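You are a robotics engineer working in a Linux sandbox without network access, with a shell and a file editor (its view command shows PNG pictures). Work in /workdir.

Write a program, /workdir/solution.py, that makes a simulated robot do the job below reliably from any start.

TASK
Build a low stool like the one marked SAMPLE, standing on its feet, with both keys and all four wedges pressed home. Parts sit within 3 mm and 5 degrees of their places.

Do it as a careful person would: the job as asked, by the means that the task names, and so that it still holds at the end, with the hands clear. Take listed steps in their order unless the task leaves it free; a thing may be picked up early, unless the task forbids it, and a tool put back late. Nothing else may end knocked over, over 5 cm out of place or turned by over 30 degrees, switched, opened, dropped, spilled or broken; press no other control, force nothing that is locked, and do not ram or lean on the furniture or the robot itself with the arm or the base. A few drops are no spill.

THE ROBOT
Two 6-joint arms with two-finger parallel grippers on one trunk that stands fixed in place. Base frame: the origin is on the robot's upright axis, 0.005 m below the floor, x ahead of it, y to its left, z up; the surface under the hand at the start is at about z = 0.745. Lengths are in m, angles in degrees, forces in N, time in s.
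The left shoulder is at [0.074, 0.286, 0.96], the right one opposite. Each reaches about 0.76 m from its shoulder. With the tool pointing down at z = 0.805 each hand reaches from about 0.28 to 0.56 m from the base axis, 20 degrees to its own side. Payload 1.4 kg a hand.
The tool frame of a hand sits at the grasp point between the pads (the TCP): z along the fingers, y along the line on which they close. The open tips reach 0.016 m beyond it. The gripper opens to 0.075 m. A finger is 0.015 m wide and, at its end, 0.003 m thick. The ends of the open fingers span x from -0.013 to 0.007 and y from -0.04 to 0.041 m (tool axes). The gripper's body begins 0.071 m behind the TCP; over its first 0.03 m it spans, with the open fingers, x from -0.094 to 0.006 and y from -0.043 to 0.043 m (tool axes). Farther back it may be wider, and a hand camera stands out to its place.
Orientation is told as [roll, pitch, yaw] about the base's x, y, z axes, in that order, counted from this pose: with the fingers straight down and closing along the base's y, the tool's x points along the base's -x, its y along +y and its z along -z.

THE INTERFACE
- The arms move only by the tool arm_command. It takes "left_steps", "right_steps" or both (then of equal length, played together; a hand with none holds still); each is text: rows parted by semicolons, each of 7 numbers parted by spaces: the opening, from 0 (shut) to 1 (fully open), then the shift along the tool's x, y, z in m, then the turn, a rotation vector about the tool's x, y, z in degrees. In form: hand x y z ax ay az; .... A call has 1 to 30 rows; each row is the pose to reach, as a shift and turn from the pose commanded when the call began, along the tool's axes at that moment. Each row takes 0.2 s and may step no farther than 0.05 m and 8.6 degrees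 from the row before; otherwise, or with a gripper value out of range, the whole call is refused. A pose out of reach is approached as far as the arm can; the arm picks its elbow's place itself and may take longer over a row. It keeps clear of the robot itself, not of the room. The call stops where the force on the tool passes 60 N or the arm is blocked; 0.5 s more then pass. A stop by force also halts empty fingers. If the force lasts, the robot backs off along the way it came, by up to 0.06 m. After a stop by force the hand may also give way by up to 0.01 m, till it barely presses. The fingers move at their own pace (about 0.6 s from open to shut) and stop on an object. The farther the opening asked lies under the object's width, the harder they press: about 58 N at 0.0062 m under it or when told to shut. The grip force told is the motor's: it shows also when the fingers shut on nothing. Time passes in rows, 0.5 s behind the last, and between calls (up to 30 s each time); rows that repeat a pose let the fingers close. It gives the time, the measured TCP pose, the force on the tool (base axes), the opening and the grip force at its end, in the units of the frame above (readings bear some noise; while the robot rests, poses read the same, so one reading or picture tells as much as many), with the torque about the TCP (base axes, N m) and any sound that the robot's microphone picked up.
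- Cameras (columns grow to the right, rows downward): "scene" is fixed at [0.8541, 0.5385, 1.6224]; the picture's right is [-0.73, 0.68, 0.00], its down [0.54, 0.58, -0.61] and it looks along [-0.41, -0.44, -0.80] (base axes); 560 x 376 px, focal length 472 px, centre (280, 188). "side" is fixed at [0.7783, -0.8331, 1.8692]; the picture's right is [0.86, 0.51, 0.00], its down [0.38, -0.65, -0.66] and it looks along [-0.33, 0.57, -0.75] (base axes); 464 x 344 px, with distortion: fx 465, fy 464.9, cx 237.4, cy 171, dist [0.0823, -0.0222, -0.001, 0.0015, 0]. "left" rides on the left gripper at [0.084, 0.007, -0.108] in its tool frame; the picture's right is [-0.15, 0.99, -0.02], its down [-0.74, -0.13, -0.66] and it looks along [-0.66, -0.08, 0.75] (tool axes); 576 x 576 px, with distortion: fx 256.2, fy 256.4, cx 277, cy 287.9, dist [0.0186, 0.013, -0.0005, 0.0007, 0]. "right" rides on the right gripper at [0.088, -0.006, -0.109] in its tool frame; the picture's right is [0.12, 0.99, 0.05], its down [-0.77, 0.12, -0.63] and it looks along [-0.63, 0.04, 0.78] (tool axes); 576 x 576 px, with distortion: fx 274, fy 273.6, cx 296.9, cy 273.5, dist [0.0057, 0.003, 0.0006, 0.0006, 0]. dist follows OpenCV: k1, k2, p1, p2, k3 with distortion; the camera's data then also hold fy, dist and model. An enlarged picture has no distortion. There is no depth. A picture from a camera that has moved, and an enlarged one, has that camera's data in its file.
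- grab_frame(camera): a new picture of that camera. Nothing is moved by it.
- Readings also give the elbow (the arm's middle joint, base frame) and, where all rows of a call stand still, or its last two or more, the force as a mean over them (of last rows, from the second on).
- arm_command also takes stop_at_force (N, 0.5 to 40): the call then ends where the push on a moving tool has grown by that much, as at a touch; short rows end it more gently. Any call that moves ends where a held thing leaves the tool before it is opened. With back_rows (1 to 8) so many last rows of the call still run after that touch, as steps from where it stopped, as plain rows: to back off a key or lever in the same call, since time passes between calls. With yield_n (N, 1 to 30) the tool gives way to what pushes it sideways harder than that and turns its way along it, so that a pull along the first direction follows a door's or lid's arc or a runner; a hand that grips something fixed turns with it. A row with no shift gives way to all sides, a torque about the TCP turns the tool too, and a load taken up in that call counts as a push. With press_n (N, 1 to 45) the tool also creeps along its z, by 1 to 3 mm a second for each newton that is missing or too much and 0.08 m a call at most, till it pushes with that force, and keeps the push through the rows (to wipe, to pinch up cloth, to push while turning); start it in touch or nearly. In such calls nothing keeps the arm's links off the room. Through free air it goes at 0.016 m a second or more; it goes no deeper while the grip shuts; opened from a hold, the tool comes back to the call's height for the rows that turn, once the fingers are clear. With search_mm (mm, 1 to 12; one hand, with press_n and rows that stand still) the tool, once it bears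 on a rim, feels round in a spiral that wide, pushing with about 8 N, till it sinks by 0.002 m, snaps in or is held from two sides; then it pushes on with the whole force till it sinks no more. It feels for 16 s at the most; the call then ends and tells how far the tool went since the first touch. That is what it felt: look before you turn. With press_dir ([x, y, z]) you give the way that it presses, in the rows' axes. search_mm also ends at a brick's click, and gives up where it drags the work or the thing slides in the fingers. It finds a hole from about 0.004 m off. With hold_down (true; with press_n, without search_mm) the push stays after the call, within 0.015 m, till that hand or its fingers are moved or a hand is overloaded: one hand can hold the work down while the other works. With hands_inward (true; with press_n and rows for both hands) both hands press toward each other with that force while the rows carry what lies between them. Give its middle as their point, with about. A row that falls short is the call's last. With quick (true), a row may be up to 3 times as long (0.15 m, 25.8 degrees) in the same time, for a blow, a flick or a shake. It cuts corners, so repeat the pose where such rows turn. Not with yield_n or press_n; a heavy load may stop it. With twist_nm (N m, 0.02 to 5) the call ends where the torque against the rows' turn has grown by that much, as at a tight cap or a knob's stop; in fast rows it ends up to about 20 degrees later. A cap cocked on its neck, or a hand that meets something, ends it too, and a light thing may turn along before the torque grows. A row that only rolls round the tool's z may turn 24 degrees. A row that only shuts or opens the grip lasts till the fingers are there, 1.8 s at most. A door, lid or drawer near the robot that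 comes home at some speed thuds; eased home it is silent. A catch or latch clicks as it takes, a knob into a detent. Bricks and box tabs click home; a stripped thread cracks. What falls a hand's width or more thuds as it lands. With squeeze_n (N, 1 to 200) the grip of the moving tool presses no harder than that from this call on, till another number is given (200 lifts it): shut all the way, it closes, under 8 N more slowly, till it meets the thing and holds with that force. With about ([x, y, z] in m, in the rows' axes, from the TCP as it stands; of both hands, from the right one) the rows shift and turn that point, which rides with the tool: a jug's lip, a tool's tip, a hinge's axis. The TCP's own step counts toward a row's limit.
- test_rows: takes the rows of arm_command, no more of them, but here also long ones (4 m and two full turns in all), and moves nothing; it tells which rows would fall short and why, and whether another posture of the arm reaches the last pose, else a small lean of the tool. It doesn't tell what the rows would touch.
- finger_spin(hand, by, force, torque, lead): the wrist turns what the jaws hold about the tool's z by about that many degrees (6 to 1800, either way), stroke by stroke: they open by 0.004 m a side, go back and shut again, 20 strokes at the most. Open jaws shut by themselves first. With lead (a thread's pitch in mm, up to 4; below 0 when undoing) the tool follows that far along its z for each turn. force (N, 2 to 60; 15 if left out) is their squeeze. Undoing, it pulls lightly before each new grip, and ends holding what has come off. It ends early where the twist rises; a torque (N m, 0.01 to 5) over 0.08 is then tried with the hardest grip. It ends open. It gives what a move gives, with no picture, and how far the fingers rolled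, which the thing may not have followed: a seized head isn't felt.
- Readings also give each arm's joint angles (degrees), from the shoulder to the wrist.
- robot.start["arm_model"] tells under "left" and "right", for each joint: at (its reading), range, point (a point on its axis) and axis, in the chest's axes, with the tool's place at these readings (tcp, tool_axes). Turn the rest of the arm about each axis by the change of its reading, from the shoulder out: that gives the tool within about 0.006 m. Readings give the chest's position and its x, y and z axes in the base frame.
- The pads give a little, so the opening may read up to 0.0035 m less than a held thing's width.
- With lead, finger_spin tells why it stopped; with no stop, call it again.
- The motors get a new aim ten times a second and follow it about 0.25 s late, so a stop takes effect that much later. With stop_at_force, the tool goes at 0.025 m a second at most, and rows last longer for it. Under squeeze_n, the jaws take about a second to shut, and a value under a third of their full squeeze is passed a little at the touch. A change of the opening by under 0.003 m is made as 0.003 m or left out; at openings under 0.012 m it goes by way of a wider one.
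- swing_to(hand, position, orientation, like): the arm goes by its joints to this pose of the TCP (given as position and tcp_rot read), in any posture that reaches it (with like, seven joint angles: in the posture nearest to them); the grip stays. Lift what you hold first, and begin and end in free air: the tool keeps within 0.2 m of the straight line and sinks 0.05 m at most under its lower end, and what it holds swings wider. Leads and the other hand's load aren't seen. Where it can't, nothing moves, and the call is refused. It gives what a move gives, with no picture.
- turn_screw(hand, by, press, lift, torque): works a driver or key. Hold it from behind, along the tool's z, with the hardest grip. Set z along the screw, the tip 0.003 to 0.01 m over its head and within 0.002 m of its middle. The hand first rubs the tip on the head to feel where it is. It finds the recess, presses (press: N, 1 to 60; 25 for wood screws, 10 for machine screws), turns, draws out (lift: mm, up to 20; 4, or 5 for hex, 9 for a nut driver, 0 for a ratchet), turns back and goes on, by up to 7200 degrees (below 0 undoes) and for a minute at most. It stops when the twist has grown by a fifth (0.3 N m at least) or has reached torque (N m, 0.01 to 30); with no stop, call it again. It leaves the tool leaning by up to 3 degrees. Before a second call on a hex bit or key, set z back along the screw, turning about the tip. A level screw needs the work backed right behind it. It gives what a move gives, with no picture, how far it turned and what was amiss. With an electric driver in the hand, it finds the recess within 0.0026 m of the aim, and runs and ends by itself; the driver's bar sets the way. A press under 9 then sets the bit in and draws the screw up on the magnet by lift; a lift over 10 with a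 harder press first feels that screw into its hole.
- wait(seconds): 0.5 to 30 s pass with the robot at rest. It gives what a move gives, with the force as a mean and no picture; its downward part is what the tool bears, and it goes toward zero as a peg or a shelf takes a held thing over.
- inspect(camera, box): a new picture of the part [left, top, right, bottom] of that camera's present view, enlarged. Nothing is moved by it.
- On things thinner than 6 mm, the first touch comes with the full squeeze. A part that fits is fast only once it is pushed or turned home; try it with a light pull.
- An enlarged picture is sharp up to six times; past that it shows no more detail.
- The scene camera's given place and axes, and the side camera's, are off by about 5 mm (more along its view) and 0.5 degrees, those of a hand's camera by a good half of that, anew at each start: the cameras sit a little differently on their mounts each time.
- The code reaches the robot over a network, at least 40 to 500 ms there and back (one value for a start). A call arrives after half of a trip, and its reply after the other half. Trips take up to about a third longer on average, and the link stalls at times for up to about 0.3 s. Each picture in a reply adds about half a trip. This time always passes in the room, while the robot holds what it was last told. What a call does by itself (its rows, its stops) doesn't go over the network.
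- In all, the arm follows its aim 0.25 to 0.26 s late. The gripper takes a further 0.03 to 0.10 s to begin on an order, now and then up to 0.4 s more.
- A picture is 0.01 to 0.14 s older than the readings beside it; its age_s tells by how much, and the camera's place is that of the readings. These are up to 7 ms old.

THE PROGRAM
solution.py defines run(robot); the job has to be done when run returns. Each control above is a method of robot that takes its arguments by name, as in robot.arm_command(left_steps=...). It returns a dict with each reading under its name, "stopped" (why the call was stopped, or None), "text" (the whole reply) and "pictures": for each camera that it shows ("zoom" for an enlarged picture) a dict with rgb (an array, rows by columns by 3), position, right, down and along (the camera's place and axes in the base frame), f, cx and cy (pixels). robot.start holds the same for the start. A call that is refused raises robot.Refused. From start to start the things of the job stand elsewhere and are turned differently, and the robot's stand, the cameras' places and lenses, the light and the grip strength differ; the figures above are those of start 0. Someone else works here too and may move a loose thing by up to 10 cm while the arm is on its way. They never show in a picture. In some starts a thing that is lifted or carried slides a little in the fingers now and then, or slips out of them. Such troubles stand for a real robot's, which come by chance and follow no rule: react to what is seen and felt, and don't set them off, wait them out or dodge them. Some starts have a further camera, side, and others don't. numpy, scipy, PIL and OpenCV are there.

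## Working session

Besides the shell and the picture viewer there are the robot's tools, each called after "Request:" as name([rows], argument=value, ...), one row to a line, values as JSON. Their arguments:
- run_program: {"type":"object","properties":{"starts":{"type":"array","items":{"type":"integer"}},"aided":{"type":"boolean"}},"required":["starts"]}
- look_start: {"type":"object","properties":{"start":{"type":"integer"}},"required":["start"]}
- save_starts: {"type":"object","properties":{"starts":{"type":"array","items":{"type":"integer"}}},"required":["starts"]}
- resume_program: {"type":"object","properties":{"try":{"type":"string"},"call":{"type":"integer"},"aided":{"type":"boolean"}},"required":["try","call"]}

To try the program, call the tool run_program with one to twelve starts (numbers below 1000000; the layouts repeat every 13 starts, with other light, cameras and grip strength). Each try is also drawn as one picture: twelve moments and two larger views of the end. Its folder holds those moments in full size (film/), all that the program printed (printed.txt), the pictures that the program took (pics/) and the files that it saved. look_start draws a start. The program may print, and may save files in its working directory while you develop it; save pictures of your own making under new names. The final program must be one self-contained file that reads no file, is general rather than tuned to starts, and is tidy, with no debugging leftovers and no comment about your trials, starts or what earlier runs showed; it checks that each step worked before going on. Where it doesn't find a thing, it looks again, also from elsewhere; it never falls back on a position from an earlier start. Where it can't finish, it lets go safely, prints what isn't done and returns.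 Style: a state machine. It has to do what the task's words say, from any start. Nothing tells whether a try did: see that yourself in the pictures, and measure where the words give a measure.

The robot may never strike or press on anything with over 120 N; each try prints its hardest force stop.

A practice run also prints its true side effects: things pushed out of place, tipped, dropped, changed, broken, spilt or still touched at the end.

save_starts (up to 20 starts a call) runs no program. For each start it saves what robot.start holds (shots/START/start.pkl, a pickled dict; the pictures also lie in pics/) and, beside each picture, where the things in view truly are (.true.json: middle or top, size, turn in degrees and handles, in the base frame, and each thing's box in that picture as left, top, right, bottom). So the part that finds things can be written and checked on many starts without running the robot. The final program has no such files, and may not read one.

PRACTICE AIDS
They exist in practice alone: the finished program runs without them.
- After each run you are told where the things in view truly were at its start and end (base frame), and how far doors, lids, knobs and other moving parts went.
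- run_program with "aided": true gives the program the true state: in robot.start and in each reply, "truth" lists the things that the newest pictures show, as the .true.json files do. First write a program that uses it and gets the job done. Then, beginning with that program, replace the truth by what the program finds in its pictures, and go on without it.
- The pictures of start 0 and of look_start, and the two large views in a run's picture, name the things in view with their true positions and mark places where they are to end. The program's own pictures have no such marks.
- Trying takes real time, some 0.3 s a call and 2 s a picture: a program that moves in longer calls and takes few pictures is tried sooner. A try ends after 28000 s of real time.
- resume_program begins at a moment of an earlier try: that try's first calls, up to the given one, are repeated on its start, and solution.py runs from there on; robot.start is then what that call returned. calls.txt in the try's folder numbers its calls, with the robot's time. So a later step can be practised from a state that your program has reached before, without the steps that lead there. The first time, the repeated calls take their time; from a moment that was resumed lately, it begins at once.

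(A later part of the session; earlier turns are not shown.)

Request:
run_program(starts=[61,62,63,64,65,66,67,68,69,70,71,72], aided=false)

```text
start 61: the program ran to its end; ended at 1193 s after 953 calls; force stops 0; side effects: none; picture: runs/071_start61/film.png
truly, at the start (base frame, m): stool stretcher middle [0.499, -0.057, 0.756], turned 94.0 degrees; stool end middle [0.617, -0.261, 0.808], turned -86.0 degrees; stool foot middle [0.632, 0.052, 0.746], turned -91.0 degrees; seat board middle [0.513, 0.24, 0.743], turned 12.0 degrees; tusk key middle [0.488, -0.298, 0.769], turned -86.0 degrees; stool end middle [0.622, -0.336, 0.808], turned -86.0 degrees; stool foot middle [0.519, 0.443, 0.746], turned -89.0 degrees; seat board middle [0.504, 0.338, 0.743], turned 0.0 degrees; tusk key middle [0.492, -0.355, 0.769], turned -86.0 degrees; tenon wedge middle [0.433, -0.258, 0.759], turned -86.0 degrees; tenon wedge middle [0.436, -0.303, 0.759], turned -86.0 degrees; tenon wedge middle [0.439, -0.348, 0.759], turned -86.0 degrees; tenon wedge middle [0.442, -0.393, 0.759], turned -86.0 degrees
truly, at the end (base frame, m): stool stretcher middle [0.442, -0.043, 0.808], turned 91.0 degrees; stool end middle [0.441, 0.046, 0.81], turned -89.0 degrees; stool foot middle [0.441, 0.047, 0.746], turned -89.0 degrees; seat board middle [0.475, -0.043, 0.869], turned -89.0 degrees; tusk key middle [0.442, 0.062, 0.821], turned -90.0 degrees; stool end middle [0.443, -0.133, 0.81], turned -90.0 degrees; stool foot middle [0.444, -0.132, 0.746], turned -90.0 degrees; seat board middle [0.411, -0.044, 0.869], turned -89.0 degrees; tusk key middle [0.444, -0.149, 0.821], turned 91.0 degrees; tenon wedge middle [0.409, 0.045, 0.882], turned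 -89.0 degrees; tenon wedge middle [0.473, 0.046, 0.882], turned -89.0 degrees; tenon wedge middle [0.412, -0.133, 0.882], turned -90.0 degrees; tenon wedge middle [0.475, -0.132, 0.882], turned -89.0 degrees
Done: the stool is built.

start 62: the program ran to its end; ended at 425 s after 281 calls; force stops 0; side effects: none; picture: runs/071_start62/film.png
truly, at the start (base frame, m): stool stretcher middle [0.677, -0.047, 0.77], turned -178.0 degrees; stool end middle [0.603, -0.165, 0.822], turned -83.0 degrees; stool foot middle [0.488, 0.077, 0.76], turned 97.0 degrees; seat board middle [0.437, 0.258, 0.758], turned 31.0 degrees; tusk key middle [0.476, -0.21, 0.783], turned -83.0 degrees; stool end middle [0.612, -0.24, 0.822], turned -83.0 degrees; stool foot middle [0.543, 0.604, 0.76], turned 161.0 degrees; seat board middle [0.549, 0.447, 0.758], turned -156.0 degrees; tusk key middle [0.483, -0.266, 0.783], turned -83.0 degrees; tenon wedge middle [0.42, -0.172, 0.774], turned -83.0 degrees; tenon wedge middle [0.425, -0.217, 0.774], turned -83.0 degrees; tenon wedge middle [0.43, -0.262, 0.774], turned -83.0 degrees; tenon wedge middle [0.436, -0.306, 0.774], turned -83.0 degrees
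truly, at the end (base frame, m): stool stretcher middle [0.677, -0.047, 0.77], turned -178.0 degrees; stool end middle [0.603, -0.165, 0.822], turned -83.0 degrees; stool foot middle [0.409, 0.087, 0.76], turned 100.0 degrees; seat board middle [0.335, 0.472, 0.758], turned 94.0 degrees; tusk key middle [0.476, -0.21, 0.783], turned -83.0 degrees; stool end middle [0.612, -0.24, 0.822], turned -83.0 degrees; stool foot middle [0.611, 0.609, 0.76], turned 164.0 degrees; seat board middle [0.549, 0.447, 0.758], turned -156.0 degrees; tusk key middle [0.483, -0.266, 0.783], turned -83.0 degrees; tenon wedge middle [0.42, -0.172, 0.774], turned -83.0 degrees; tenon wedge middle [0.425, -0.217, 0.774], turned -83.0 degrees; tenon wedge middle [0.43, -0.262, 0.774], turned -83.0 degrees; tenon wedge middle [0.436, -0.306, 0.774], turned -83.0 degrees
Setback in clear_site: the foot isn't where it should be
Setback in tip_part: the foot isn't where it should be
Setback in tip_part: the foot isn't where it should be
Setback in tip_part: the foot isn't where it should be
Setback in tip_part: the foot isn't where it should be
Setback in tip_part: the foot isn't where it should be
Setback in tip_part: the foot isn't where it should be
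Setback in tip_part: the foot isn't where it should be
Setback in tip_part: the foot isn't where it should be
Setback in tip_part: the foot isn't where it should be
Setback in tip_part: the foot isn't where it should be
Setback in tip_part: the foot isn't where it should be
Setback in tip_part: the foot isn't where it should be
Setback in tip_part: the foot isn't where it should be
Not done; not built in: foot, end, stretcher, end, key, key, board, board, wedge, wedge, wedge, wedge.

start 63: the program ran to its end; ended at 1314 s after 979 calls; force stops 0; side effects: none; picture: runs/071_start63/film.png
truly, at the start (base frame, m): stool stretcher middle [0.477, -0.211, 0.766], turned 86.0 degrees; stool end middle [0.511, -0.432, 0.82], turned -99.0 degrees; stool foot middle [0.599, -0.16, 0.757], turned -30.0 degrees; seat board middle [0.527, 0.081, 0.754], turned -23.0 degrees; tusk key middle [0.377, -0.44, 0.78], turned -99.0 degrees; stool end middle [0.499, -0.508, 0.82], turned -99.0 degrees; stool foot middle [0.63, 0.293, 0.757], turned -147.0 degrees; seat board middle [0.537, 0.191, 0.754], turned -14.0 degrees; tusk key middle [0.368, -0.498, 0.78], turned -99.0 degrees; tenon wedge middle [0.331, -0.387, 0.77], turned -99.0 degrees; tenon wedge middle [0.324, -0.433, 0.77], turned -99.0 degrees; tenon wedge middle [0.317, -0.479, 0.77], turned -99.0 degrees; tenon wedge middle [0.31, -0.525, 0.77], turned -99.0 degrees
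truly, at the end (base frame, m): stool stretcher middle [0.399, -0.158, 0.82], turned 80.0 degrees; stool end middle [0.415, -0.068, 0.822], turned -100.0 degrees; stool foot middle [0.415, -0.067, 0.757], turned -100.0 degrees; seat board middle [0.431, -0.164, 0.883], turned -100.0 degrees; tusk key middle [0.418, -0.052, 0.833], turned 80.0 degrees; stool end middle [0.383, -0.248, 0.822], turned 79.0 degrees; stool foot middle [0.382, -0.248, 0.757], turned -101.0 degrees; seat board middle [0.367, -0.152, 0.883], turned -100.0 degrees; tusk key middle [0.379, -0.264, 0.833], turned -101.0 degrees; tenon wedge middle [0.383, -0.062, 0.896], turned -101.0 degrees; tenon wedge middle [0.448, -0.074, 0.896], turned -101.0 degrees; tenon wedge middle [0.35, -0.242, 0.896], turned -101.0 degrees; tenon wedge middle [0.415, -0.254, 0.896], turned -101.0 degrees
Setback in clear_site: the stretcher isn't where it should be
Done: the stool is built.

start 64: the program ran to its end; ended at 1197 s after 869 calls; force stops 0; side effects: none; picture: runs/071_start64/film.png
truly, at the start (base frame, m): stool stretcher middle [0.467, -0.015, 0.752], turned -82.0 degrees; stool end middle [0.596, -0.25, 0.806], turned -93.0 degrees; stool foot middle [0.582, 0.079, 0.742], turned 60.0 degrees; seat board middle [0.536, 0.236, 0.739], turned -10.0 degrees; tusk key middle [0.464, -0.273, 0.765], turned -93.0 degrees; stool end middle [0.592, -0.328, 0.806], turned -93.0 degrees; stool foot middle [0.572, 0.483, 0.742], turned -81.0 degrees; seat board middle [0.549, 0.358, 0.739], turned -3.0 degrees; tusk key middle [0.461, -0.331, 0.765], turned -93.0 degrees; tenon wedge middle [0.413, -0.224, 0.756], turned -93.0 degrees; tenon wedge middle [0.411,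 -0.271, 0.756], turned -93.0 degrees; tenon wedge middle [0.408, -0.317, 0.756], turned -93.0 degrees; tenon wedge middle [0.406, -0.364, 0.756], turned -93.0 degrees
truly, at the end (base frame, m): stool stretcher middle [0.458, -0.045, 0.806], turned -91.0 degrees; stool end middle [0.46, 0.047, 0.808], turned -91.0 degrees; stool foot middle [0.456, -0.137, 0.742], turned 89.0 degrees; seat board middle [0.425, -0.045, 0.869], turned -91.0 degrees; tusk key middle [0.46, 0.063, 0.818], turned -91.0 degrees; stool end middle [0.456, -0.137, 0.808], turned -91.0 degrees; stool foot middle [0.46, 0.047, 0.742], turned -91.0 degrees; seat board middle [0.491, -0.046, 0.869], turned -91.0 degrees; tusk key middle [0.456, -0.154, 0.819], turned -91.0 degrees; tenon wedge middle [0.427, 0.048, 0.882], turned -91.0 degrees; tenon wedge middle [0.493, 0.046, 0.882], turned -91.0 degrees; tenon wedge middle [0.423, -0.136, 0.882], turned -92.0 degrees; tenon wedge middle [0.489, -0.138, 0.882], turned -91.0 degrees
Setback in fetch_part: the stretcher isn't where it should be
Done: the stool is built.

start 65: the program ran to its end; ended at 1515 s after 1004 calls; force stops 0; side effects: none; picture: runs/071_start65/film.png
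truly, at the start (base frame, m): stool stretcher middle [0.498, -0.254, 0.767], turned 179.0 degrees; stool end middle [0.473, -0.36, 0.822], turned -96.0 degrees; stool foot middle [0.365, 0.092, 0.757], turned -158.0 degrees; seat board middle [0.44, -0.083, 0.754], turned 40.0 degrees; tusk key middle [0.34, -0.376, 0.78], turned -96.0 degrees; stool end middle [0.465, -0.439, 0.822], turned -96.0 degrees; stool foot middle [0.546, 0.133, 0.757], turned 173.0 degrees; seat board middle [0.358, 0.399, 0.754], turned 81.0 degrees; tusk key middle [0.334, -0.435, 0.78], turned -96.0 degrees; tenon wedge middle [0.291, -0.324, 0.771], turned -96.0 degrees; tenon wedge middle [0.286, -0.371, 0.771], turned -96.0 degrees; tenon wedge middle [0.281, -0.418, 0.771], turned -96.0 degrees; tenon wedge middle [0.276, -0.466, 0.771], turned -96.0 degrees
truly, at the end (base frame, m): stool stretcher middle [0.381, -0.086, 0.822], turned -90.0 degrees; stool end middle [0.381, 0.008, 0.824], turned -90.0 degrees; stool foot middle [0.381, 0.008, 0.757], turned -90.0 degrees; seat board middle [0.415, -0.086, 0.886], turned 90.0 degrees; tusk key middle [0.38, 0.024, 0.835], turned 91.0 degrees; stool end middle [0.381, -0.18, 0.824], turned -90.0 degrees; stool foot middle [0.381, -0.18, 0.757], turned -90.0 degrees; seat board middle [0.348, -0.086, 0.886], turned -90.0 degrees; tusk key middle [0.381, -0.197, 0.834], turned 90.0 degrees; tenon wedge middle [0.347, 0.008, 0.899], turned -90.0 degrees; tenon wedge middle [0.414, 0.008, 0.899], turned 89.0 degrees; tenon wedge middle [0.348, -0.18, 0.899], turned -91.0 degrees; tenon wedge middle [0.415, -0.18, 0.899], turned -90.0 degrees
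Setback in fetch_part: the board isn't where it should be
Done: the stool is built.

start 66: the program ran to its end; ended at 1359 s after 835 calls; force stops 0; side effects: none; picture: runs/071_start66/film.png
truly, at the start (base frame, m): stool stretcher middle [0.504, -0.264, 0.759], turned -7.0 degrees; stool end middle [0.541, -0.368, 0.812], turned -95.0 degrees; stool foot middle [0.591, -0.017, 0.75], turned 129.0 degrees; seat board middle [0.538, 0.144, 0.747], turned 3.0 degrees; tusk key middle [0.407, -0.385, 0.772], turned -95.0 degrees; stool end middle [0.534, -0.443, 0.812], turned -95.0 degrees; stool foot middle [0.631, 0.421, 0.75], turned 98.0 degrees; seat board middle [0.588, 0.245, 0.747], turned 165.0 degrees; tusk key middle [0.402, -0.441, 0.772], turned -95.0 degrees; tenon wedge middle [0.36, -0.336, 0.763], turned -95.0 degrees; tenon wedge middle [0.356, -0.381, 0.763], turned -95.0 degrees; tenon wedge middle [0.351, -0.426, 0.763], turned -95.0 degrees; tenon wedge middle [0.347, -0.471, 0.763], turned -95.0 degrees
truly, at the end (base frame, m): stool stretcher middle [0.434, -0.115, 0.811], turned 88.0 degrees; stool end middle [0.437, -0.025, 0.814], turned -92.0 degrees; stool foot middle [0.43, -0.204, 0.75], turned 88.0 degrees; seat board middle [0.402, -0.114, 0.873], turned -92.0 degrees; tusk key middle [0.437, -0.009, 0.824], turned 88.0 degrees; stool end middle [0.43, -0.204, 0.814], turned 88.0 degrees; stool foot middle [0.437, -0.025, 0.75], turned 88.0 degrees; seat board middle [0.466, -0.116, 0.873], turned 88.0 degrees; tusk key middle [0.43, -0.22, 0.824], turned 88.0 degrees; tenon wedge middle [0.405, -0.024, 0.886], turned -92.0 degrees; tenon wedge middle [0.469, -0.026, 0.886], turned -93.0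 degrees; tenon wedge middle [0.398, -0.203, 0.886], turned -93.0 degrees; tenon wedge middle [0.462, -0.205, 0.886], turned -91.0 degrees
Done: the stool is built.

start 67: the program ran to its end; ended at 1272 s after 968 calls; force stops 0; side effects: none; picture: runs/071_start67/film.png
truly, at the start (base frame, m): stool stretcher middle [0.605, 0.14, 0.758], turned -99.0 degrees; stool end middle [0.622, -0.1, 0.81], turned -83.0 degrees; stool foot middle [0.477, 0.062, 0.748], turned 9.0 degrees; seat board middle [0.53, 0.407, 0.746], turned 35.0 degrees; tusk key middle [0.495, -0.144, 0.771], turned -83.0 degrees; stool end middle [0.631, -0.173, 0.81], turned -83.0 degrees; stool foot middle [0.385, 0.656, 0.748], turned -111.0 degrees; seat board middle [0.493, 0.553, 0.746], turned 12.0 degrees; tusk key middle [0.501, -0.2, 0.771], turned -83.0 degrees; tenon wedge middle [0.439, -0.107, 0.761], turned -83.0 degrees; tenon wedge middle [0.444, -0.152, 0.761], turned -83.0 degrees; tenon wedge middle [0.45, -0.196, 0.761], turned -83.0 degrees; tenon wedge middle [0.455, -0.24, 0.761], turned -83.0 degrees
truly, at the end (base frame, m): stool stretcher middle [0.442, 0.06, 0.809], turned 100.0 degrees; stool end middle [0.426, 0.146, 0.811], turned -80.0 degrees; stool foot middle [0.457, -0.027, 0.748], turned -80.0 degrees; seat board middle [0.411, 0.054, 0.87], turned -80.0 degrees; tusk key middle [0.423, 0.162, 0.822], turned -80.0 degrees; stool end middle [0.457, -0.027, 0.811], turned -80.0 degrees; stool foot middle [0.425, 0.147, 0.748], turned -80.0 degrees; seat board middle [0.472, 0.065, 0.87], turned -80.0 degrees; tusk key middle [0.46, -0.042, 0.82], turned 100.0 degrees; tenon wedge middle [0.395, 0.141, 0.882],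 turned -80.0 degrees; tenon wedge middle [0.457, 0.152, 0.882], turned -80.0 degrees; tenon wedge middle [0.426, -0.032, 0.882], turned -81.0 degrees; tenon wedge middle [0.488, -0.021, 0.882], turned -79.0 degrees
Setback in clear_site: the foot isn't where it should be
Setback in tip_part: the foot isn't where it should be
Setback in tip_part: the foot isn't where it should be
Done: the stool is built.

start 68: the program ran to its end; ended at 1138 s after 828 calls; force stops 0; side effects: none; picture: runs/071_start68/film.png
truly, at the start (base frame, m): stool stretcher middle [0.446, 0.048, 0.755], turned -151.0 degrees; stool end middle [0.485, -0.203, 0.808], turned -94.0 degrees; stool foot middle [0.546, 0.198, 0.745], turned -137.0 degrees; seat board middle [0.441, 0.336, 0.743], turned -4.0 degrees; tusk key middle [0.352, -0.224, 0.768], turned -94.0 degrees; stool end middle [0.48, -0.279, 0.808], turned -94.0 degrees; stool foot middle [0.512, 0.515, 0.745], turned 66.0 degrees; seat board middle [0.441, 0.434, 0.743], turned 174.0 degrees; tusk key middle [0.349, -0.281, 0.768], turned -94.0 degrees; tenon wedge middle [0.303, -0.175, 0.759], turned -94.0 degrees; tenon wedge middle [0.3, -0.221, 0.759], turned -94.0 degrees; tenon wedge middle [0.297, -0.267, 0.759], turned -94.0 degrees; tenon wedge middle [0.294, -0.313, 0.759], turned -94.0 degrees
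truly, at the end (base frame, m): stool stretcher middle [0.354, -0.001, 0.808], turned -90.0 degrees; stool end middle [0.355, 0.09, 0.81], turned -91.0 degrees; stool foot middle [0.354, -0.092, 0.745], turned -90.0 degrees; seat board middle [0.322, -0.001, 0.87], turned -90.0 degrees; tusk key middle [0.355, 0.106, 0.821], turned -91.0 degrees; stool end middle [0.354, -0.092, 0.81], turned -90.0 degrees; stool foot middle [0.355, 0.09, 0.745], turned 89.0 degrees; seat board middle [0.387, -0.002, 0.87], turned 90.0 degrees; tusk key middle [0.354, -0.108, 0.82], turned -90.0 degrees; tenon wedge middle [0.322, 0.09, 0.883], turned -91.0 degrees; tenon wedge middle [0.387, 0.089, 0.883], turned -91.0 degrees; tenon wedge middle [0.321, -0.092, 0.883], turned -91.0 degrees; tenon wedge middle [0.386, -0.092, 0.883], turned -90.0 degrees
Setback in clear_site: stopped in row 6 (left hand): the held thing left the tool; the commanded pose is now the measured one
Done: the stool is built.

start 69: the program ran to its end; ended at 1246 s after 801 calls; force stops 0; side effects: none; picture: runs/071_start69/film.png
truly, at the start (base frame, m): stool stretcher middle [0.63, 0.028, 0.763], turned -162.0 degrees; stool end middle [0.637, -0.086, 0.816], turned -77.0 degrees; stool foot middle [0.438, 0.346, 0.754], turned 0.0 degrees; seat board middle [0.516, 0.183, 0.751], turned 0.0 degrees; tusk key middle [0.516, -0.144, 0.777], turned -77.0 degrees; stool end middle [0.654, -0.16, 0.816], turned -77.0 degrees; stool foot middle [0.404, 0.596, 0.754], turned -36.0 degrees; seat board middle [0.438, 0.502, 0.751], turned 26.0 degrees; tusk key middle [0.528, -0.199, 0.777], turned -77.0 degrees; tenon wedge middle [0.455, -0.112, 0.767], turned -77.0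 degrees; tenon wedge middle [0.465, -0.156, 0.767], turned -77.0 degrees; tenon wedge middle [0.475, -0.201, 0.767], turned -77.0 degrees; tenon wedge middle [0.485, -0.245, 0.767], turned -77.0 degrees
truly, at the end (base frame, m): stool stretcher middle [0.422, 0.119, 0.816], turned -79.0 degrees; stool end middle [0.405, 0.208, 0.818], turned -78.0 degrees; stool foot middle [0.439, 0.031, 0.754], turned -79.0 degrees; seat board middle [0.453, 0.126, 0.878], turned -79.0 degrees; tusk key middle [0.402, 0.224, 0.829], turned -79.0 degrees; stool end middle [0.439, 0.031, 0.818], turned -79.0 degrees; stool foot middle [0.405, 0.208, 0.754], turned -78.0 degrees; seat board middle [0.39, 0.113, 0.878], turned -79.0 degrees; tusk key middle [0.442, 0.015, 0.829], turned 102.0 degrees; tenon wedge middle [0.373, 0.201, 0.89], turned -79.0 degrees; tenon wedge middle [0.407, 0.025, 0.89], turned -79.0 degrees; tenon wedge middle [0.436, 0.214, 0.89], turned -79.0 degrees; tenon wedge middle [0.47, 0.037, 0.89], turned -78.0 degrees
Setback in clear_site: stopped in row 6 (right hand): the held thing left the tool; the commanded pose is now the measured one
Done: the stool is built.

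start 70: the program ran to its end; ended at 1332 s after 835 calls; force stops 0; side effects: none; picture: runs/071_start70/film.png
truly, at the start (base frame, m): stool stretcher middle [0.44, -0.108, 0.757], turned -17.0 degrees; stool end middle [0.493, -0.332, 0.81], turned -97.0 degrees; stool foot middle [0.463, 0.048, 0.748], turned 77.0 degrees; seat board middle [0.459, 0.22, 0.745], turned -4.0 degrees; tusk key middle [0.359, -0.345, 0.77], turned -97.0 degrees; stool end middle [0.484, -0.406, 0.81], turned -97.0 degrees; stool foot middle [0.369, 0.403, 0.748], turned -16.0 degrees; seat board middle [0.542, 0.289, 0.745], turned -3.0 degrees; tusk key middle [0.352, -0.401, 0.77], turned -97.0 degrees; tenon wedge middle [0.313, -0.295, 0.761], turned -97.0 degrees; tenon wedge middle [0.307, -0.34, 0.761], turned -97.0 degrees; tenon wedge middle [0.302, -0.384, 0.761], turned -97.0 degrees; tenon wedge middle [0.297, -0.429, 0.761], turned -97.0 degrees
truly, at the end (base frame, m): stool stretcher middle [0.383, -0.106, 0.809], turned 90.0 degrees; stool end middle [0.383, -0.016, 0.812], turned -90.0 degrees; stool foot middle [0.384, -0.016, 0.748], turned 90.0 degrees; seat board middle [0.351, -0.106, 0.871], turned -90.0 degrees; tusk key middle [0.383, 0.0, 0.822], turned -90.0 degrees; stool end middle [0.382, -0.195, 0.812], turned 90.0 degrees; stool foot middle [0.382, -0.195, 0.748], turned -90.0 degrees; seat board middle [0.415, -0.106, 0.871], turned -90.0 degrees; tusk key middle [0.382, -0.211, 0.821], turned 90.0 degrees; tenon wedge middle [0.351, -0.016, 0.883], turned -90.0 degrees; tenon wedge middle [0.415, -0.016, 0.883], turned -90.0 degrees; tenon wedge middle [0.35, -0.195, 0.883], turned -91.0 degrees; tenon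 wedge middle [0.414, -0.195, 0.883], turned -90.0 degrees
Setback in start_pin: a pose is beyond the right arm's reach
Done: the stool is built.

start 71: the program ran to its end; ended at 980 s after 787 calls; force stops 0; side effects: none; picture: runs/071_start71/film.png
truly, at the start (base frame, m): stool stretcher middle [0.457, -0.335, 0.76], turned -17.0 degrees; stool end middle [0.434, -0.446, 0.814], turned -102.0 degrees; stool foot middle [0.495, -0.199, 0.75], turned 16.0 degrees; seat board middle [0.472, 0.014, 0.747], turned -7.0 degrees; tusk key middle [0.3, -0.449, 0.773], turned -102.0 degrees; stool end middle [0.419, -0.522, 0.814], turned -102.0 degrees; stool foot middle [0.532, 0.315, 0.75], turned 1.0 degrees; seat board middle [0.57, 0.122, 0.747], turned -11.0 degrees; tusk key middle [0.289, -0.505, 0.773], turned -102.0 degrees; tenon wedge middle [0.257, -0.393, 0.764], turned -102.0 degrees; tenon wedge middle [0.248, -0.439, 0.764], turned -102.0 degrees; tenon wedge middle [0.239, -0.484, 0.764], turned -102.0 degrees; tenon wedge middle [0.229, -0.53, 0.764], turned -102.0 degrees
truly, at the end (base frame, m): stool stretcher middle [0.367, -0.135, 0.814], turned 80.0 degrees; stool end middle [0.383, -0.045, 0.816], turned -100.0 degrees; stool foot middle [0.383, -0.044, 0.75], turned 80.0 degrees; seat board middle [0.399, -0.14, 0.877], turned 80.0 degrees; tusk key middle [0.386, -0.028, 0.826], turned 80.0 degrees; stool end middle [0.35, -0.225, 0.816], turned 80.0 degrees; stool foot middle [0.35, -0.225, 0.75], turned -100.0 degrees; seat board middle [0.334, -0.129, 0.877], turned -100.0 degrees; tusk key middle [0.348, -0.241, 0.827], turned 80.0 degrees; tenon wedge middle [0.35, -0.039, 0.89], turned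 79.0 degrees; tenon wedge middle [0.415, -0.05, 0.89], turned 80.0 degrees; tenon wedge middle [0.318, -0.219, 0.889], turned -101.0 degrees; tenon wedge middle [0.383, -0.231, 0.889], turned -100.0 degrees
Done: the stool is built.

start 72: the program ran to its end; ended at 1086 s after 829 calls; force stops 0; side effects: none; picture: runs/071_start72/film.png
truly, at the start (base frame, m): stool stretcher middle [0.419, -0.131, 0.768], turned -80.0 degrees; stool end middle [0.663, -0.305, 0.824], turned -75.0 degrees; stool foot middle [0.592, -0.036, 0.758], turned 42.0 degrees; seat board middle [0.455, 0.182, 0.755], turned 19.0 degrees; tusk key middle [0.545, -0.367, 0.782], turned -75.0 degrees; stool end middle [0.683, -0.382, 0.824], turned -75.0 degrees; stool foot middle [0.325, 0.428, 0.758], turned -53.0 degrees; seat board middle [0.477, 0.288, 0.755], turned 26.0 degrees; tusk key middle [0.56, -0.425, 0.782], turned -75.0 degrees; tenon wedge middle [0.48, -0.336, 0.772], turned -75.0 degrees; tenon wedge middle [0.492, -0.382, 0.772], turned -75.0 degrees; tenon wedge middle [0.504, -0.428, 0.772], turned -75.0 degrees; tenon wedge middle [0.516, -0.474, 0.772], turned -75.0 degrees
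truly, at the end (base frame, m): stool stretcher middle [0.455, -0.088, 0.823], turned -71.0 degrees; stool end middle [0.425, 0.001, 0.826], turned -71.0 degrees; stool foot middle [0.425, 0.002, 0.758], turned 109.0 degrees; seat board middle [0.424, -0.099, 0.888], turned -71.0 degrees; tusk key middle [0.42, 0.017, 0.837], turned 109.0 degrees; stool end middle [0.485, -0.177, 0.826], turned -71.0 degrees; stool foot middle [0.485, -0.177, 0.758], turned -71.0 degrees; seat board middle [0.488, -0.077, 0.888], turned -71.0 degrees; tusk key middle [0.491, -0.193, 0.836], turned -71.0 degrees; tenon wedge middle [0.393, -0.009, 0.901], turned -72.0 degrees; tenon wedge middle [0.457, 0.012, 0.901], turned -71.0 degrees; tenon wedge middle [0.454, -0.188, 0.901], turned -71.0 degrees; tenon wedge middle [0.517, -0.166, 0.901], turned -71.0 degrees
Setback in fetch_part: the stretcher isn't where it should be
Done: the stool is built.
```

View /workdir/runs/071_start62/film.png

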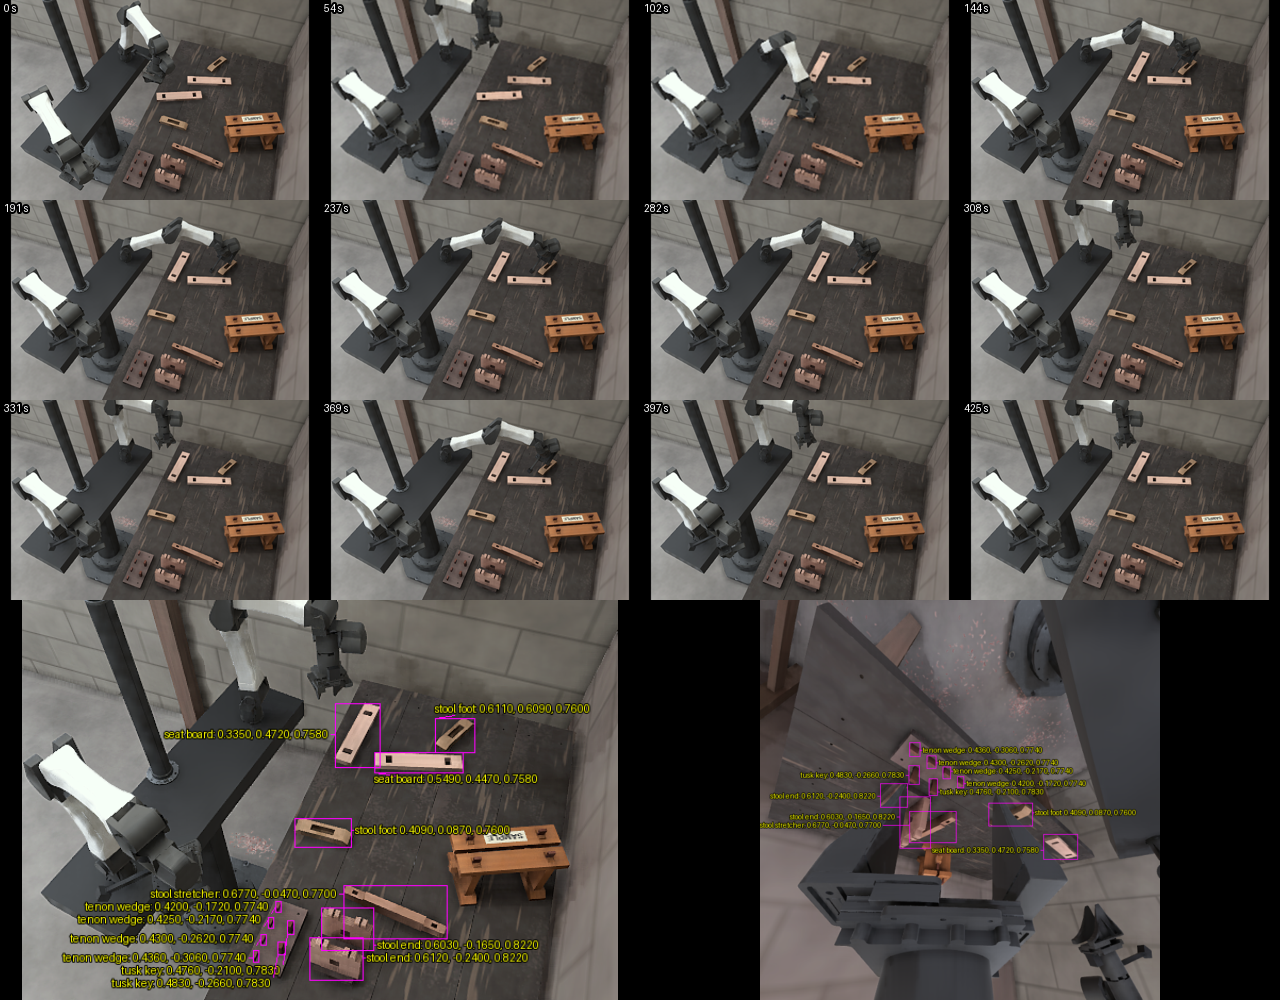

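```bash
cd /workdir && ls runs/071_start62 runs/071_start62/pics | head -40; ls runs/071_start62/pics | wc -l; cut -c1-150 runs/071_start62/calls.txt | sed -n 40,130p
```

```text
runs/071_start62:
calls.txt
film
film.png
pics
printed.txt
solution.py

runs/071_start62/pics:
000_left.json
000_left.png
000_right.json
000_right.png
000_scene.json
000_scene.png
000_side.json
000_side.png
003_scene.json
003_scene.png
004_side.json
004_side.png
005_left.json
005_left.png
006_right.json
006_right.png
009_left.json
009_left.png
011_left.json
011_left.png
014_left.json
014_left.png
017_left.json
017_left.png
019_left.json
019_left.png
023_right.json
023_right.png
026_right.json
026_right.png
028_right.json
324
40 74.5 s grab_frame
41 78.5 s arm_command
42 78.5 s grab_frame
43 80.2 s arm_command
44 81.6 s arm_command
45 83.2 s arm_command
46 85.0 s arm_command
47 85.0 s grab_frame
48 85.3 s grab_frame
49 85.4 s grab_frame
50 90.4 s arm_command
51 90.5 s grab_frame
52 92.2 s arm_command
53 92.3 s grab_frame
54 94.0 s arm_command
55 96.0 s arm_command
56 97.7 s arm_command
57 97.8 s grab_frame
58 100.0 s arm_command
59 100.0 s grab_frame
60 102.2 s arm_command
61 103.7 s arm_command
62 105.3 s arm_command
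63 107.3 s arm_command
64 107.4 s grab_frame
65 107.6 s grab_frame
66 107.7 s grab_frame
67 113.2 s arm_command
68 113.2 s grab_frame
69 115.2 s arm_command
70 117.0 s arm_command
71 118.7 s arm_command
72 120.5 s arm_command
73 120.6 s grab_frame
74 120.6 s grab_frame
75 125.3 s arm_command
76 125.4 s grab_frame
77 125.5 s grab_frame
78 125.6 s grab_frame
79 125.7 s grab_frame
80 128.3 s grab_frame
81 128.4 s grab_frame
82 136.8 s arm_command
83 136.9 s grab_frame
84 138.9 s arm_command
85 140.7 s arm_command
86 142.4 s arm_command
87 144.2 s arm_command
88 144.2 s grab_frame
89 144.3 s grab_frame
90 149.2 s arm_command
91 149.2 s grab_frame
92 149.3 s grab_frame
93 149.4 s grab_frame
94 149.5 s grab_frame
95 151.7 s grab_frame
96 151.8 s grab_frame
97 160.2 s arm_command
98 160.3 s grab_frame
99 162.2 s arm_command
100 164.0 s arm_command
101 165.8 s arm_command
102 167.5 s arm_command
103 167.6 s grab_frame
104 167.7 s grab_frame
105 172.5 s arm_command
106 172.6 s grab_frame
107 172.7 s grab_frame
108 172.8 s grab_frame
109 172.9 s grab_frame
110 174.9 s grab_frame
111 175.0 s grab_frame
112 183.8 s arm_command
113 183.8 s grab_frame
114 185.8 s arm_command
115 187.6 s arm_command
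116 189.3 s arm_command
117 191.1 s arm_command
118 191.1 s grab_frame
119 191.2 s grab_frame
120 196.1 s arm_command
121 196.1 s grab_frame
122 196.2 s grab_frame
123 196.3 s grab_frame
124 196.4 s grab_frame
125 198.4 s grab_frame
126 198.5 s grab_frame
127 207.0 s arm_command
128 207.0 s grab_frame
129 209.0 s arm_command
130 210.7 s arm_command
```

```bash
cd /workdir && cat src/i_skill.py
```

```text
# ----------------------------------------------------------------------------
# Handling parts
# ----------------------------------------------------------------------------

HOVER = 0.045


def is_amiss(report, node):
    """Whether a fit's report says that a thing doesn't show where it should."""
    share, weight = report.get(node, (1, 0))
    return (share * weight + 3) / (weight + 3) < 0.5


class Hands:
    """Taking, carrying and releasing parts, with a look before and after each."""

    def __init__(self, rig):
        self.rig, self.scene = rig, rig.scene
        self.towed = {}

    def mm(self, x, y, z):
        """A shift in the stool's millimetres."""
        return pose(np.array([x, y, z]) * self.scene.scale / 1000)

    def middle(self, node):
        return apply(node.world(), node.shape.middle * self.scene.scale)

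    def lowest(self, node, T=None):
        """The height of a thing's lowest point, as it is or at a pose."""
        return heights(self.scene.solid(node, (node.world() if T is None else T)[None]))[0]

    # -- looking -------------------------------------------------------------

    def unsettle(self, node, millimetres):
        """Allow that a thing has slid in the fingers, or on what it stands on."""
        holder = next((arm for arm in self.rig.arms.values() if arm.load is node), None)
        if holder:
            self.scene.loosen(node, *millimetres * np.array([(1, 0.05, 1), (0.1, 1.4, 0.1)]), holder.tool.T)
        else:
            self.scene.loosen(node, *millimetres * np.array([(1, 1, 0), (0, 0, 0.5)]), WORLD)

    def follow(self):
        """A foot goes where the end that stands in it goes."""
        for foot, end in self.towed.items():
            T = end.world()
            self.scene.reset(foot, self.rig.bench, flat_pose(*T[:2, 3], 0, yaw_of(T)), (1, 1, 0), (0, 0, 1))

    def shove(self, node, millimetres):
        """Allow that a thing, with all that it is built into, has been shifted well."""
        root = next(link for link in node.chain() if link.parent.parent is None)
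        self.unsettle(root, millimetres)
        if root is not node:
            self.scene.loosen(node, 1.5, 1.5)

    def pictures(self, arms, point=None, span=0.15):
        """Views from some hands, and close ones round a point from all cameras that see it; anew if a hand stirs."""
        rig = self.rig
        close = [name for name, camera in rig.cameras.items() if point is not None
                 and distance(camera.world(), pose(point)) > 1.1 * span and rig.sees(name, point, span)]
        for _ in range(3):
            views = [rig.picture(arm.hand) for arm in arms]
            tools = [arm.tool.T for arm in arms]
            views += [rig.picture(name, point, span) for name in close[::-1]][::-1]
            if all(is_near(arm.tool.T, T, 0.0002, 0.04) for arm, T in zip(arms, tools)):
                break
            if DEBUG: print('   stirred')
        return views

    def compare(self, views, subjects=(), shift=6):
        """Fit the scene to some views, in which the subjects may have shifted by some millimetres."""
        self.follow()
        report = self.rig.fit(views, subjects, lambda node: self.shove(node, shift))
        if DEBUG: DEBUG.looked(self, views, report, subjects)
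        return report

    def watch(self, arms, subjects=(), point=None, span=0.15, shift=6):
        """Look with some hands, and closely round a point; the subjects must show about where expected."""
        report = self.compare(self.pictures(arms, point, span), subjects, shift)
        for node in subjects:
            if is_amiss(report, node):
                raise Setback("the %s isn't where it should be" % node.kind, node)
        return report

    def look_round(self, point, span, count=3):
        """Go to places from which the free hands see a point, the best one last, and yield the views at each."""
        for arm, T in self.rig.vantages(point, span, count)[::-1]:
            with contextlib.suppress(NoWay):
                self.go(arm, T, FULL_OPENING)
                yield self.pictures([arm], point, span)

    def examine(self, arm, part, subjects=()):
        """Look at a part with one hand; at a small one also closely."""
        small = part.shape.radius < 0.05
        return self.watch([arm], [part, *subjects], self.middle(part) if small else None, 0.1)

    # -- moving --------------------------------------------------------------

    def rest(self, arm, turn=45, wary=()):
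        """Put an empty hand up and aside, well clear of the other arm, looking toward the middle of the bench."""
        usual, wary = tool_pose((0.29, 0.34 * arm.side, 1.02), -turn * arm.side, 15), [*wary, *self.rig.partner(arm)]
        for swing in (0, 20, 40, 60):
            T = pose(arm.shoulder, rot(Z, swing * arm.side)) @ pose(-arm.shoulder) @ usual
            bodies = arm.bodies([inverse(arm.hand, T)], FULL_OPENING)
            if all(clearances(body, wary, 0.07)[0] > 0.06 for body, _ in bodies):
                break
        if not is_near(arm.tool.T, T, 0.04, 10):
            self.rig.travel(arm, T)

    def go(self, arm, T, opening=None):
        """Take a tool through free air to a pose; the other hand first makes room, if it is empty."""
        for other in self.rig.free_arms():
            if other is not arm and arm.leeway(T) > -1:
                self.rest(other, wary=arm.solids(inverse(arm.hand, T), arm.width))
        if opening is not None:
            arm.grip = opening / FULL_OPENING
        self.rig.travel(arm, T)

    @staticmethod
    def tool_for(arm, T):
        """The tool's pose that gives its load a pose."""
        return T @ inv(arm.load.T)

    def bring(self, arm, *poses, step=0.012, forces=()):
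        """Take a load straight through some poses, its origin exerting a force at each."""
        leads = [arm.yielding(force, T[:3, 3]) for force, T in zip(forces, poses)]
        self.rig.glide(arm, *[self.tool_for(arm, T) for T in poses], step=step, leads=leads)

    def carry(self, arm, T, subjects=()):
        """Take a load through free air to a pose, and see how it sits in the fingers there."""
        self.go(arm, self.tool_for(arm, T))
        self.unsettle(arm.load, 0.4)
        self.examine(arm, arm.load, subjects)

    def line_up(self, arm, goal, subjects, mouths, helpers=()):
        """Bring a load before the mouths of its joints, as closely as looking again allows; the goal is a function."""
        mouths = np.atleast_2d(mouths)
        self.bring(arm, goal())
        self.unsettle(arm.load, 0.3)
        self.watch([arm, *helpers], [arm.load, *subjects], mouths.mean(0), 0.12 + np.ptp(mouths, axis=0).max())
        self.rig.settle(arm, self.tool_for(arm, goal()), 0.0014, mouths)
        arm.way_out = arm.tool.T

    # -- taking and releasing ------------------------------------------------

    def take(self, part, plan):
        """Come down on a part and shut the fingers on it."""
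        rig, arm = self.rig, plan.arm

        def target(height):
            return lifted(part.world() @ plan.flip @ plan.grasp, height)

        if DEBUG: DEBUG.plan(part, plan)
        self.go(arm, target(HOVER), plan.opening)
        if part.parent is rig.bench:
            self.unsettle(part, 5)
        if part not in self.watch([arm], [part]):
            raise Setback("the %s is out of sight" % part.kind, part)
        rig.glide(arm, target(0.014))
        self.watch([arm], [part])
        arm.trim(0.5)
        rig.glide(arm, target(0), step=0.006)
        rig.settle(arm, target(0), 0.002, tries=3)
        rig.set_grip(arm, 0, 5)
        if abs(arm.width + 0.0007 - plan.width) > 0.0025:
            rig.set_grip(arm, plan.opening)
            raise Setback("the fingers didn't shut squarely on the %s" % part.kind, part)
        self.attach(part, plan)

    def attach(self, part, plan):
        """The pads square and centre the part that they hold."""
        arm = plan.arm
        T = inv(arm.tool.T) @ part.world() @ plan.flip
        axis = np.abs(T[1, :3]).argmax()
        R = turned(np.cross(T[:3, axis] * np.sign(T[1, axis]), Y)) @ T[:3, :3]
        pinched = apply(inv(T), PAD)
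        pinched[axis] = apply(plan.grasp, PAD)[axis]
        self.scene.reset(part, arm.tool, pose(PAD - R @ pinched, R), (1.2, 0.5, 1.2), (0.4, 2, 0.4), arm.tool.T)
        arm.load, arm.gripped, arm.source, arm.fumbles = part, plan.width, part.world(), 0
        arm.locate(arm.q)

    def fetch(self, part, plan):
        """Take a part and lift it clear; higher, if it swings down in the fingers."""
        arm = plan.arm
        self.take(part, plan)
        base = self.lowest(part)
        for _ in range(3):
            arm.way_out = lifted(arm.tool.T, HOVER)
            self.rig.glide(arm, arm.way_out)
            arm.trim(0.7)
            self.examine(arm, part)
            if self.lowest(part) > base + HOVER / 4:
                break

    def back_out(self, arm):
        """After a setback, take a load out of the joint that it was going into, and see how it sits in the fingers."""
        arm.fumbles += 1
        if arm.way_out is not None:
            way_out, arm.way_out = arm.way_out, None
            self.rig.glide(arm, way_out, step=0.005)
        part = arm.load
        if is_amiss(self.compare(self.pictures([arm], self.middle(part), 3 * part.shape.radius), [part], 15), part):
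            arm.fumbles += 1

    def release(self, arm, parent, T, millimetres, degrees, slack=0.014):
        """Open the fingers; the part is then expected at a pose against a new parent."""
        part = arm.load
        self.rig.set_grip(arm, arm.gripped + slack)
        arm.load = arm.way_out = None
        self.scene.reset(part, parent, T, millimetres, degrees)
        arm.locate(arm.q)

    def let_slip(self, arm):
        """Open the fingers; the part is expected where it was taken from, if that is below, or else on the bench."""
        T = arm.load.world()
        below = np.linalg.norm((T - arm.source)[:2, 3]) < 0.015
        T = arm.source if below else lifted(T, self.rig.floor() - self.lowest(arm.load))
        self.release(arm, self.rig.bench, inv(self.rig.bench.T) @ T, *ASKEW)

    def shed(self, arm, T):
        """Lower a load by feel toward a pose, however it hangs in the fingers, and let go."""
        tool = self.tool_for(arm, T)
        self.go(arm, lifted(tool, 0.07))
        self.rig.sink(arm, tool[:3, 3], tool[2, 3], TOUCH)
        self.rig.relax(arm)
        self.let_slip(arm)
        self.withdraw(arm)

    def withdraw(self, arm, height=HOVER):
        """Raise an empty hand in the plane of its pads, on a slant where that gives it more room."""
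        rig, T = self.rig, arm.tool.T
        obstacles, level = rig.things() + rig.partner(arm), unit(np.cross(T[:3, 1], Z))

        def goal(slant):
            return shifted(T, height * (np.cross(level, T[:3, 1]) + slant * level))

        def merit(slant):
            path = straight(arm, T, goal(slant), height / 6)
            gaps = [-1] if path is None else rig.room(arm, path, arm.width, obstacles)
            return min(gaps) + np.mean(gaps) - 0.002 * abs(slant)

        rig.glide(arm, goal(max((0, -0.4, 0.4, -0.9, 0.9), key=merit)))
        arm.trim(0.7)

    def move(self, part, plan):
        """Fetch a part and set it on the bench at the end of a plan's way; firmly, if it is to drop over an edge."""
        rig, arm, T = self.rig, plan.arm, plan.way[-1]
        self.fetch(part, plan)
        level = lifted(T, -self.lowest(part, T))
        rest = settled(part.kind, self.scene.scale, level)
        force = 4 if angle_between(rest, level) > 5 else 0
        self.carry(arm, lifted(rig.bench.T @ level, 0.04))
        self.bring(arm, lifted(rig.bench.T @ level, 0.006))
        rig.settle(arm, self.tool_for(arm, lifted(rig.bench.T @ level, 0.006)), 0.002, tries=3)
        self.bring(arm, lifted(rig.bench.T @ level, -0.002), step=0.004, forces=[-force * Z])
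        self.release(arm, rig.bench, rest, 0.01, 0.01)
        self.unsettle(part, 3 + force)
        self.withdraw(arm)
        self.watch([arm], [part])
```

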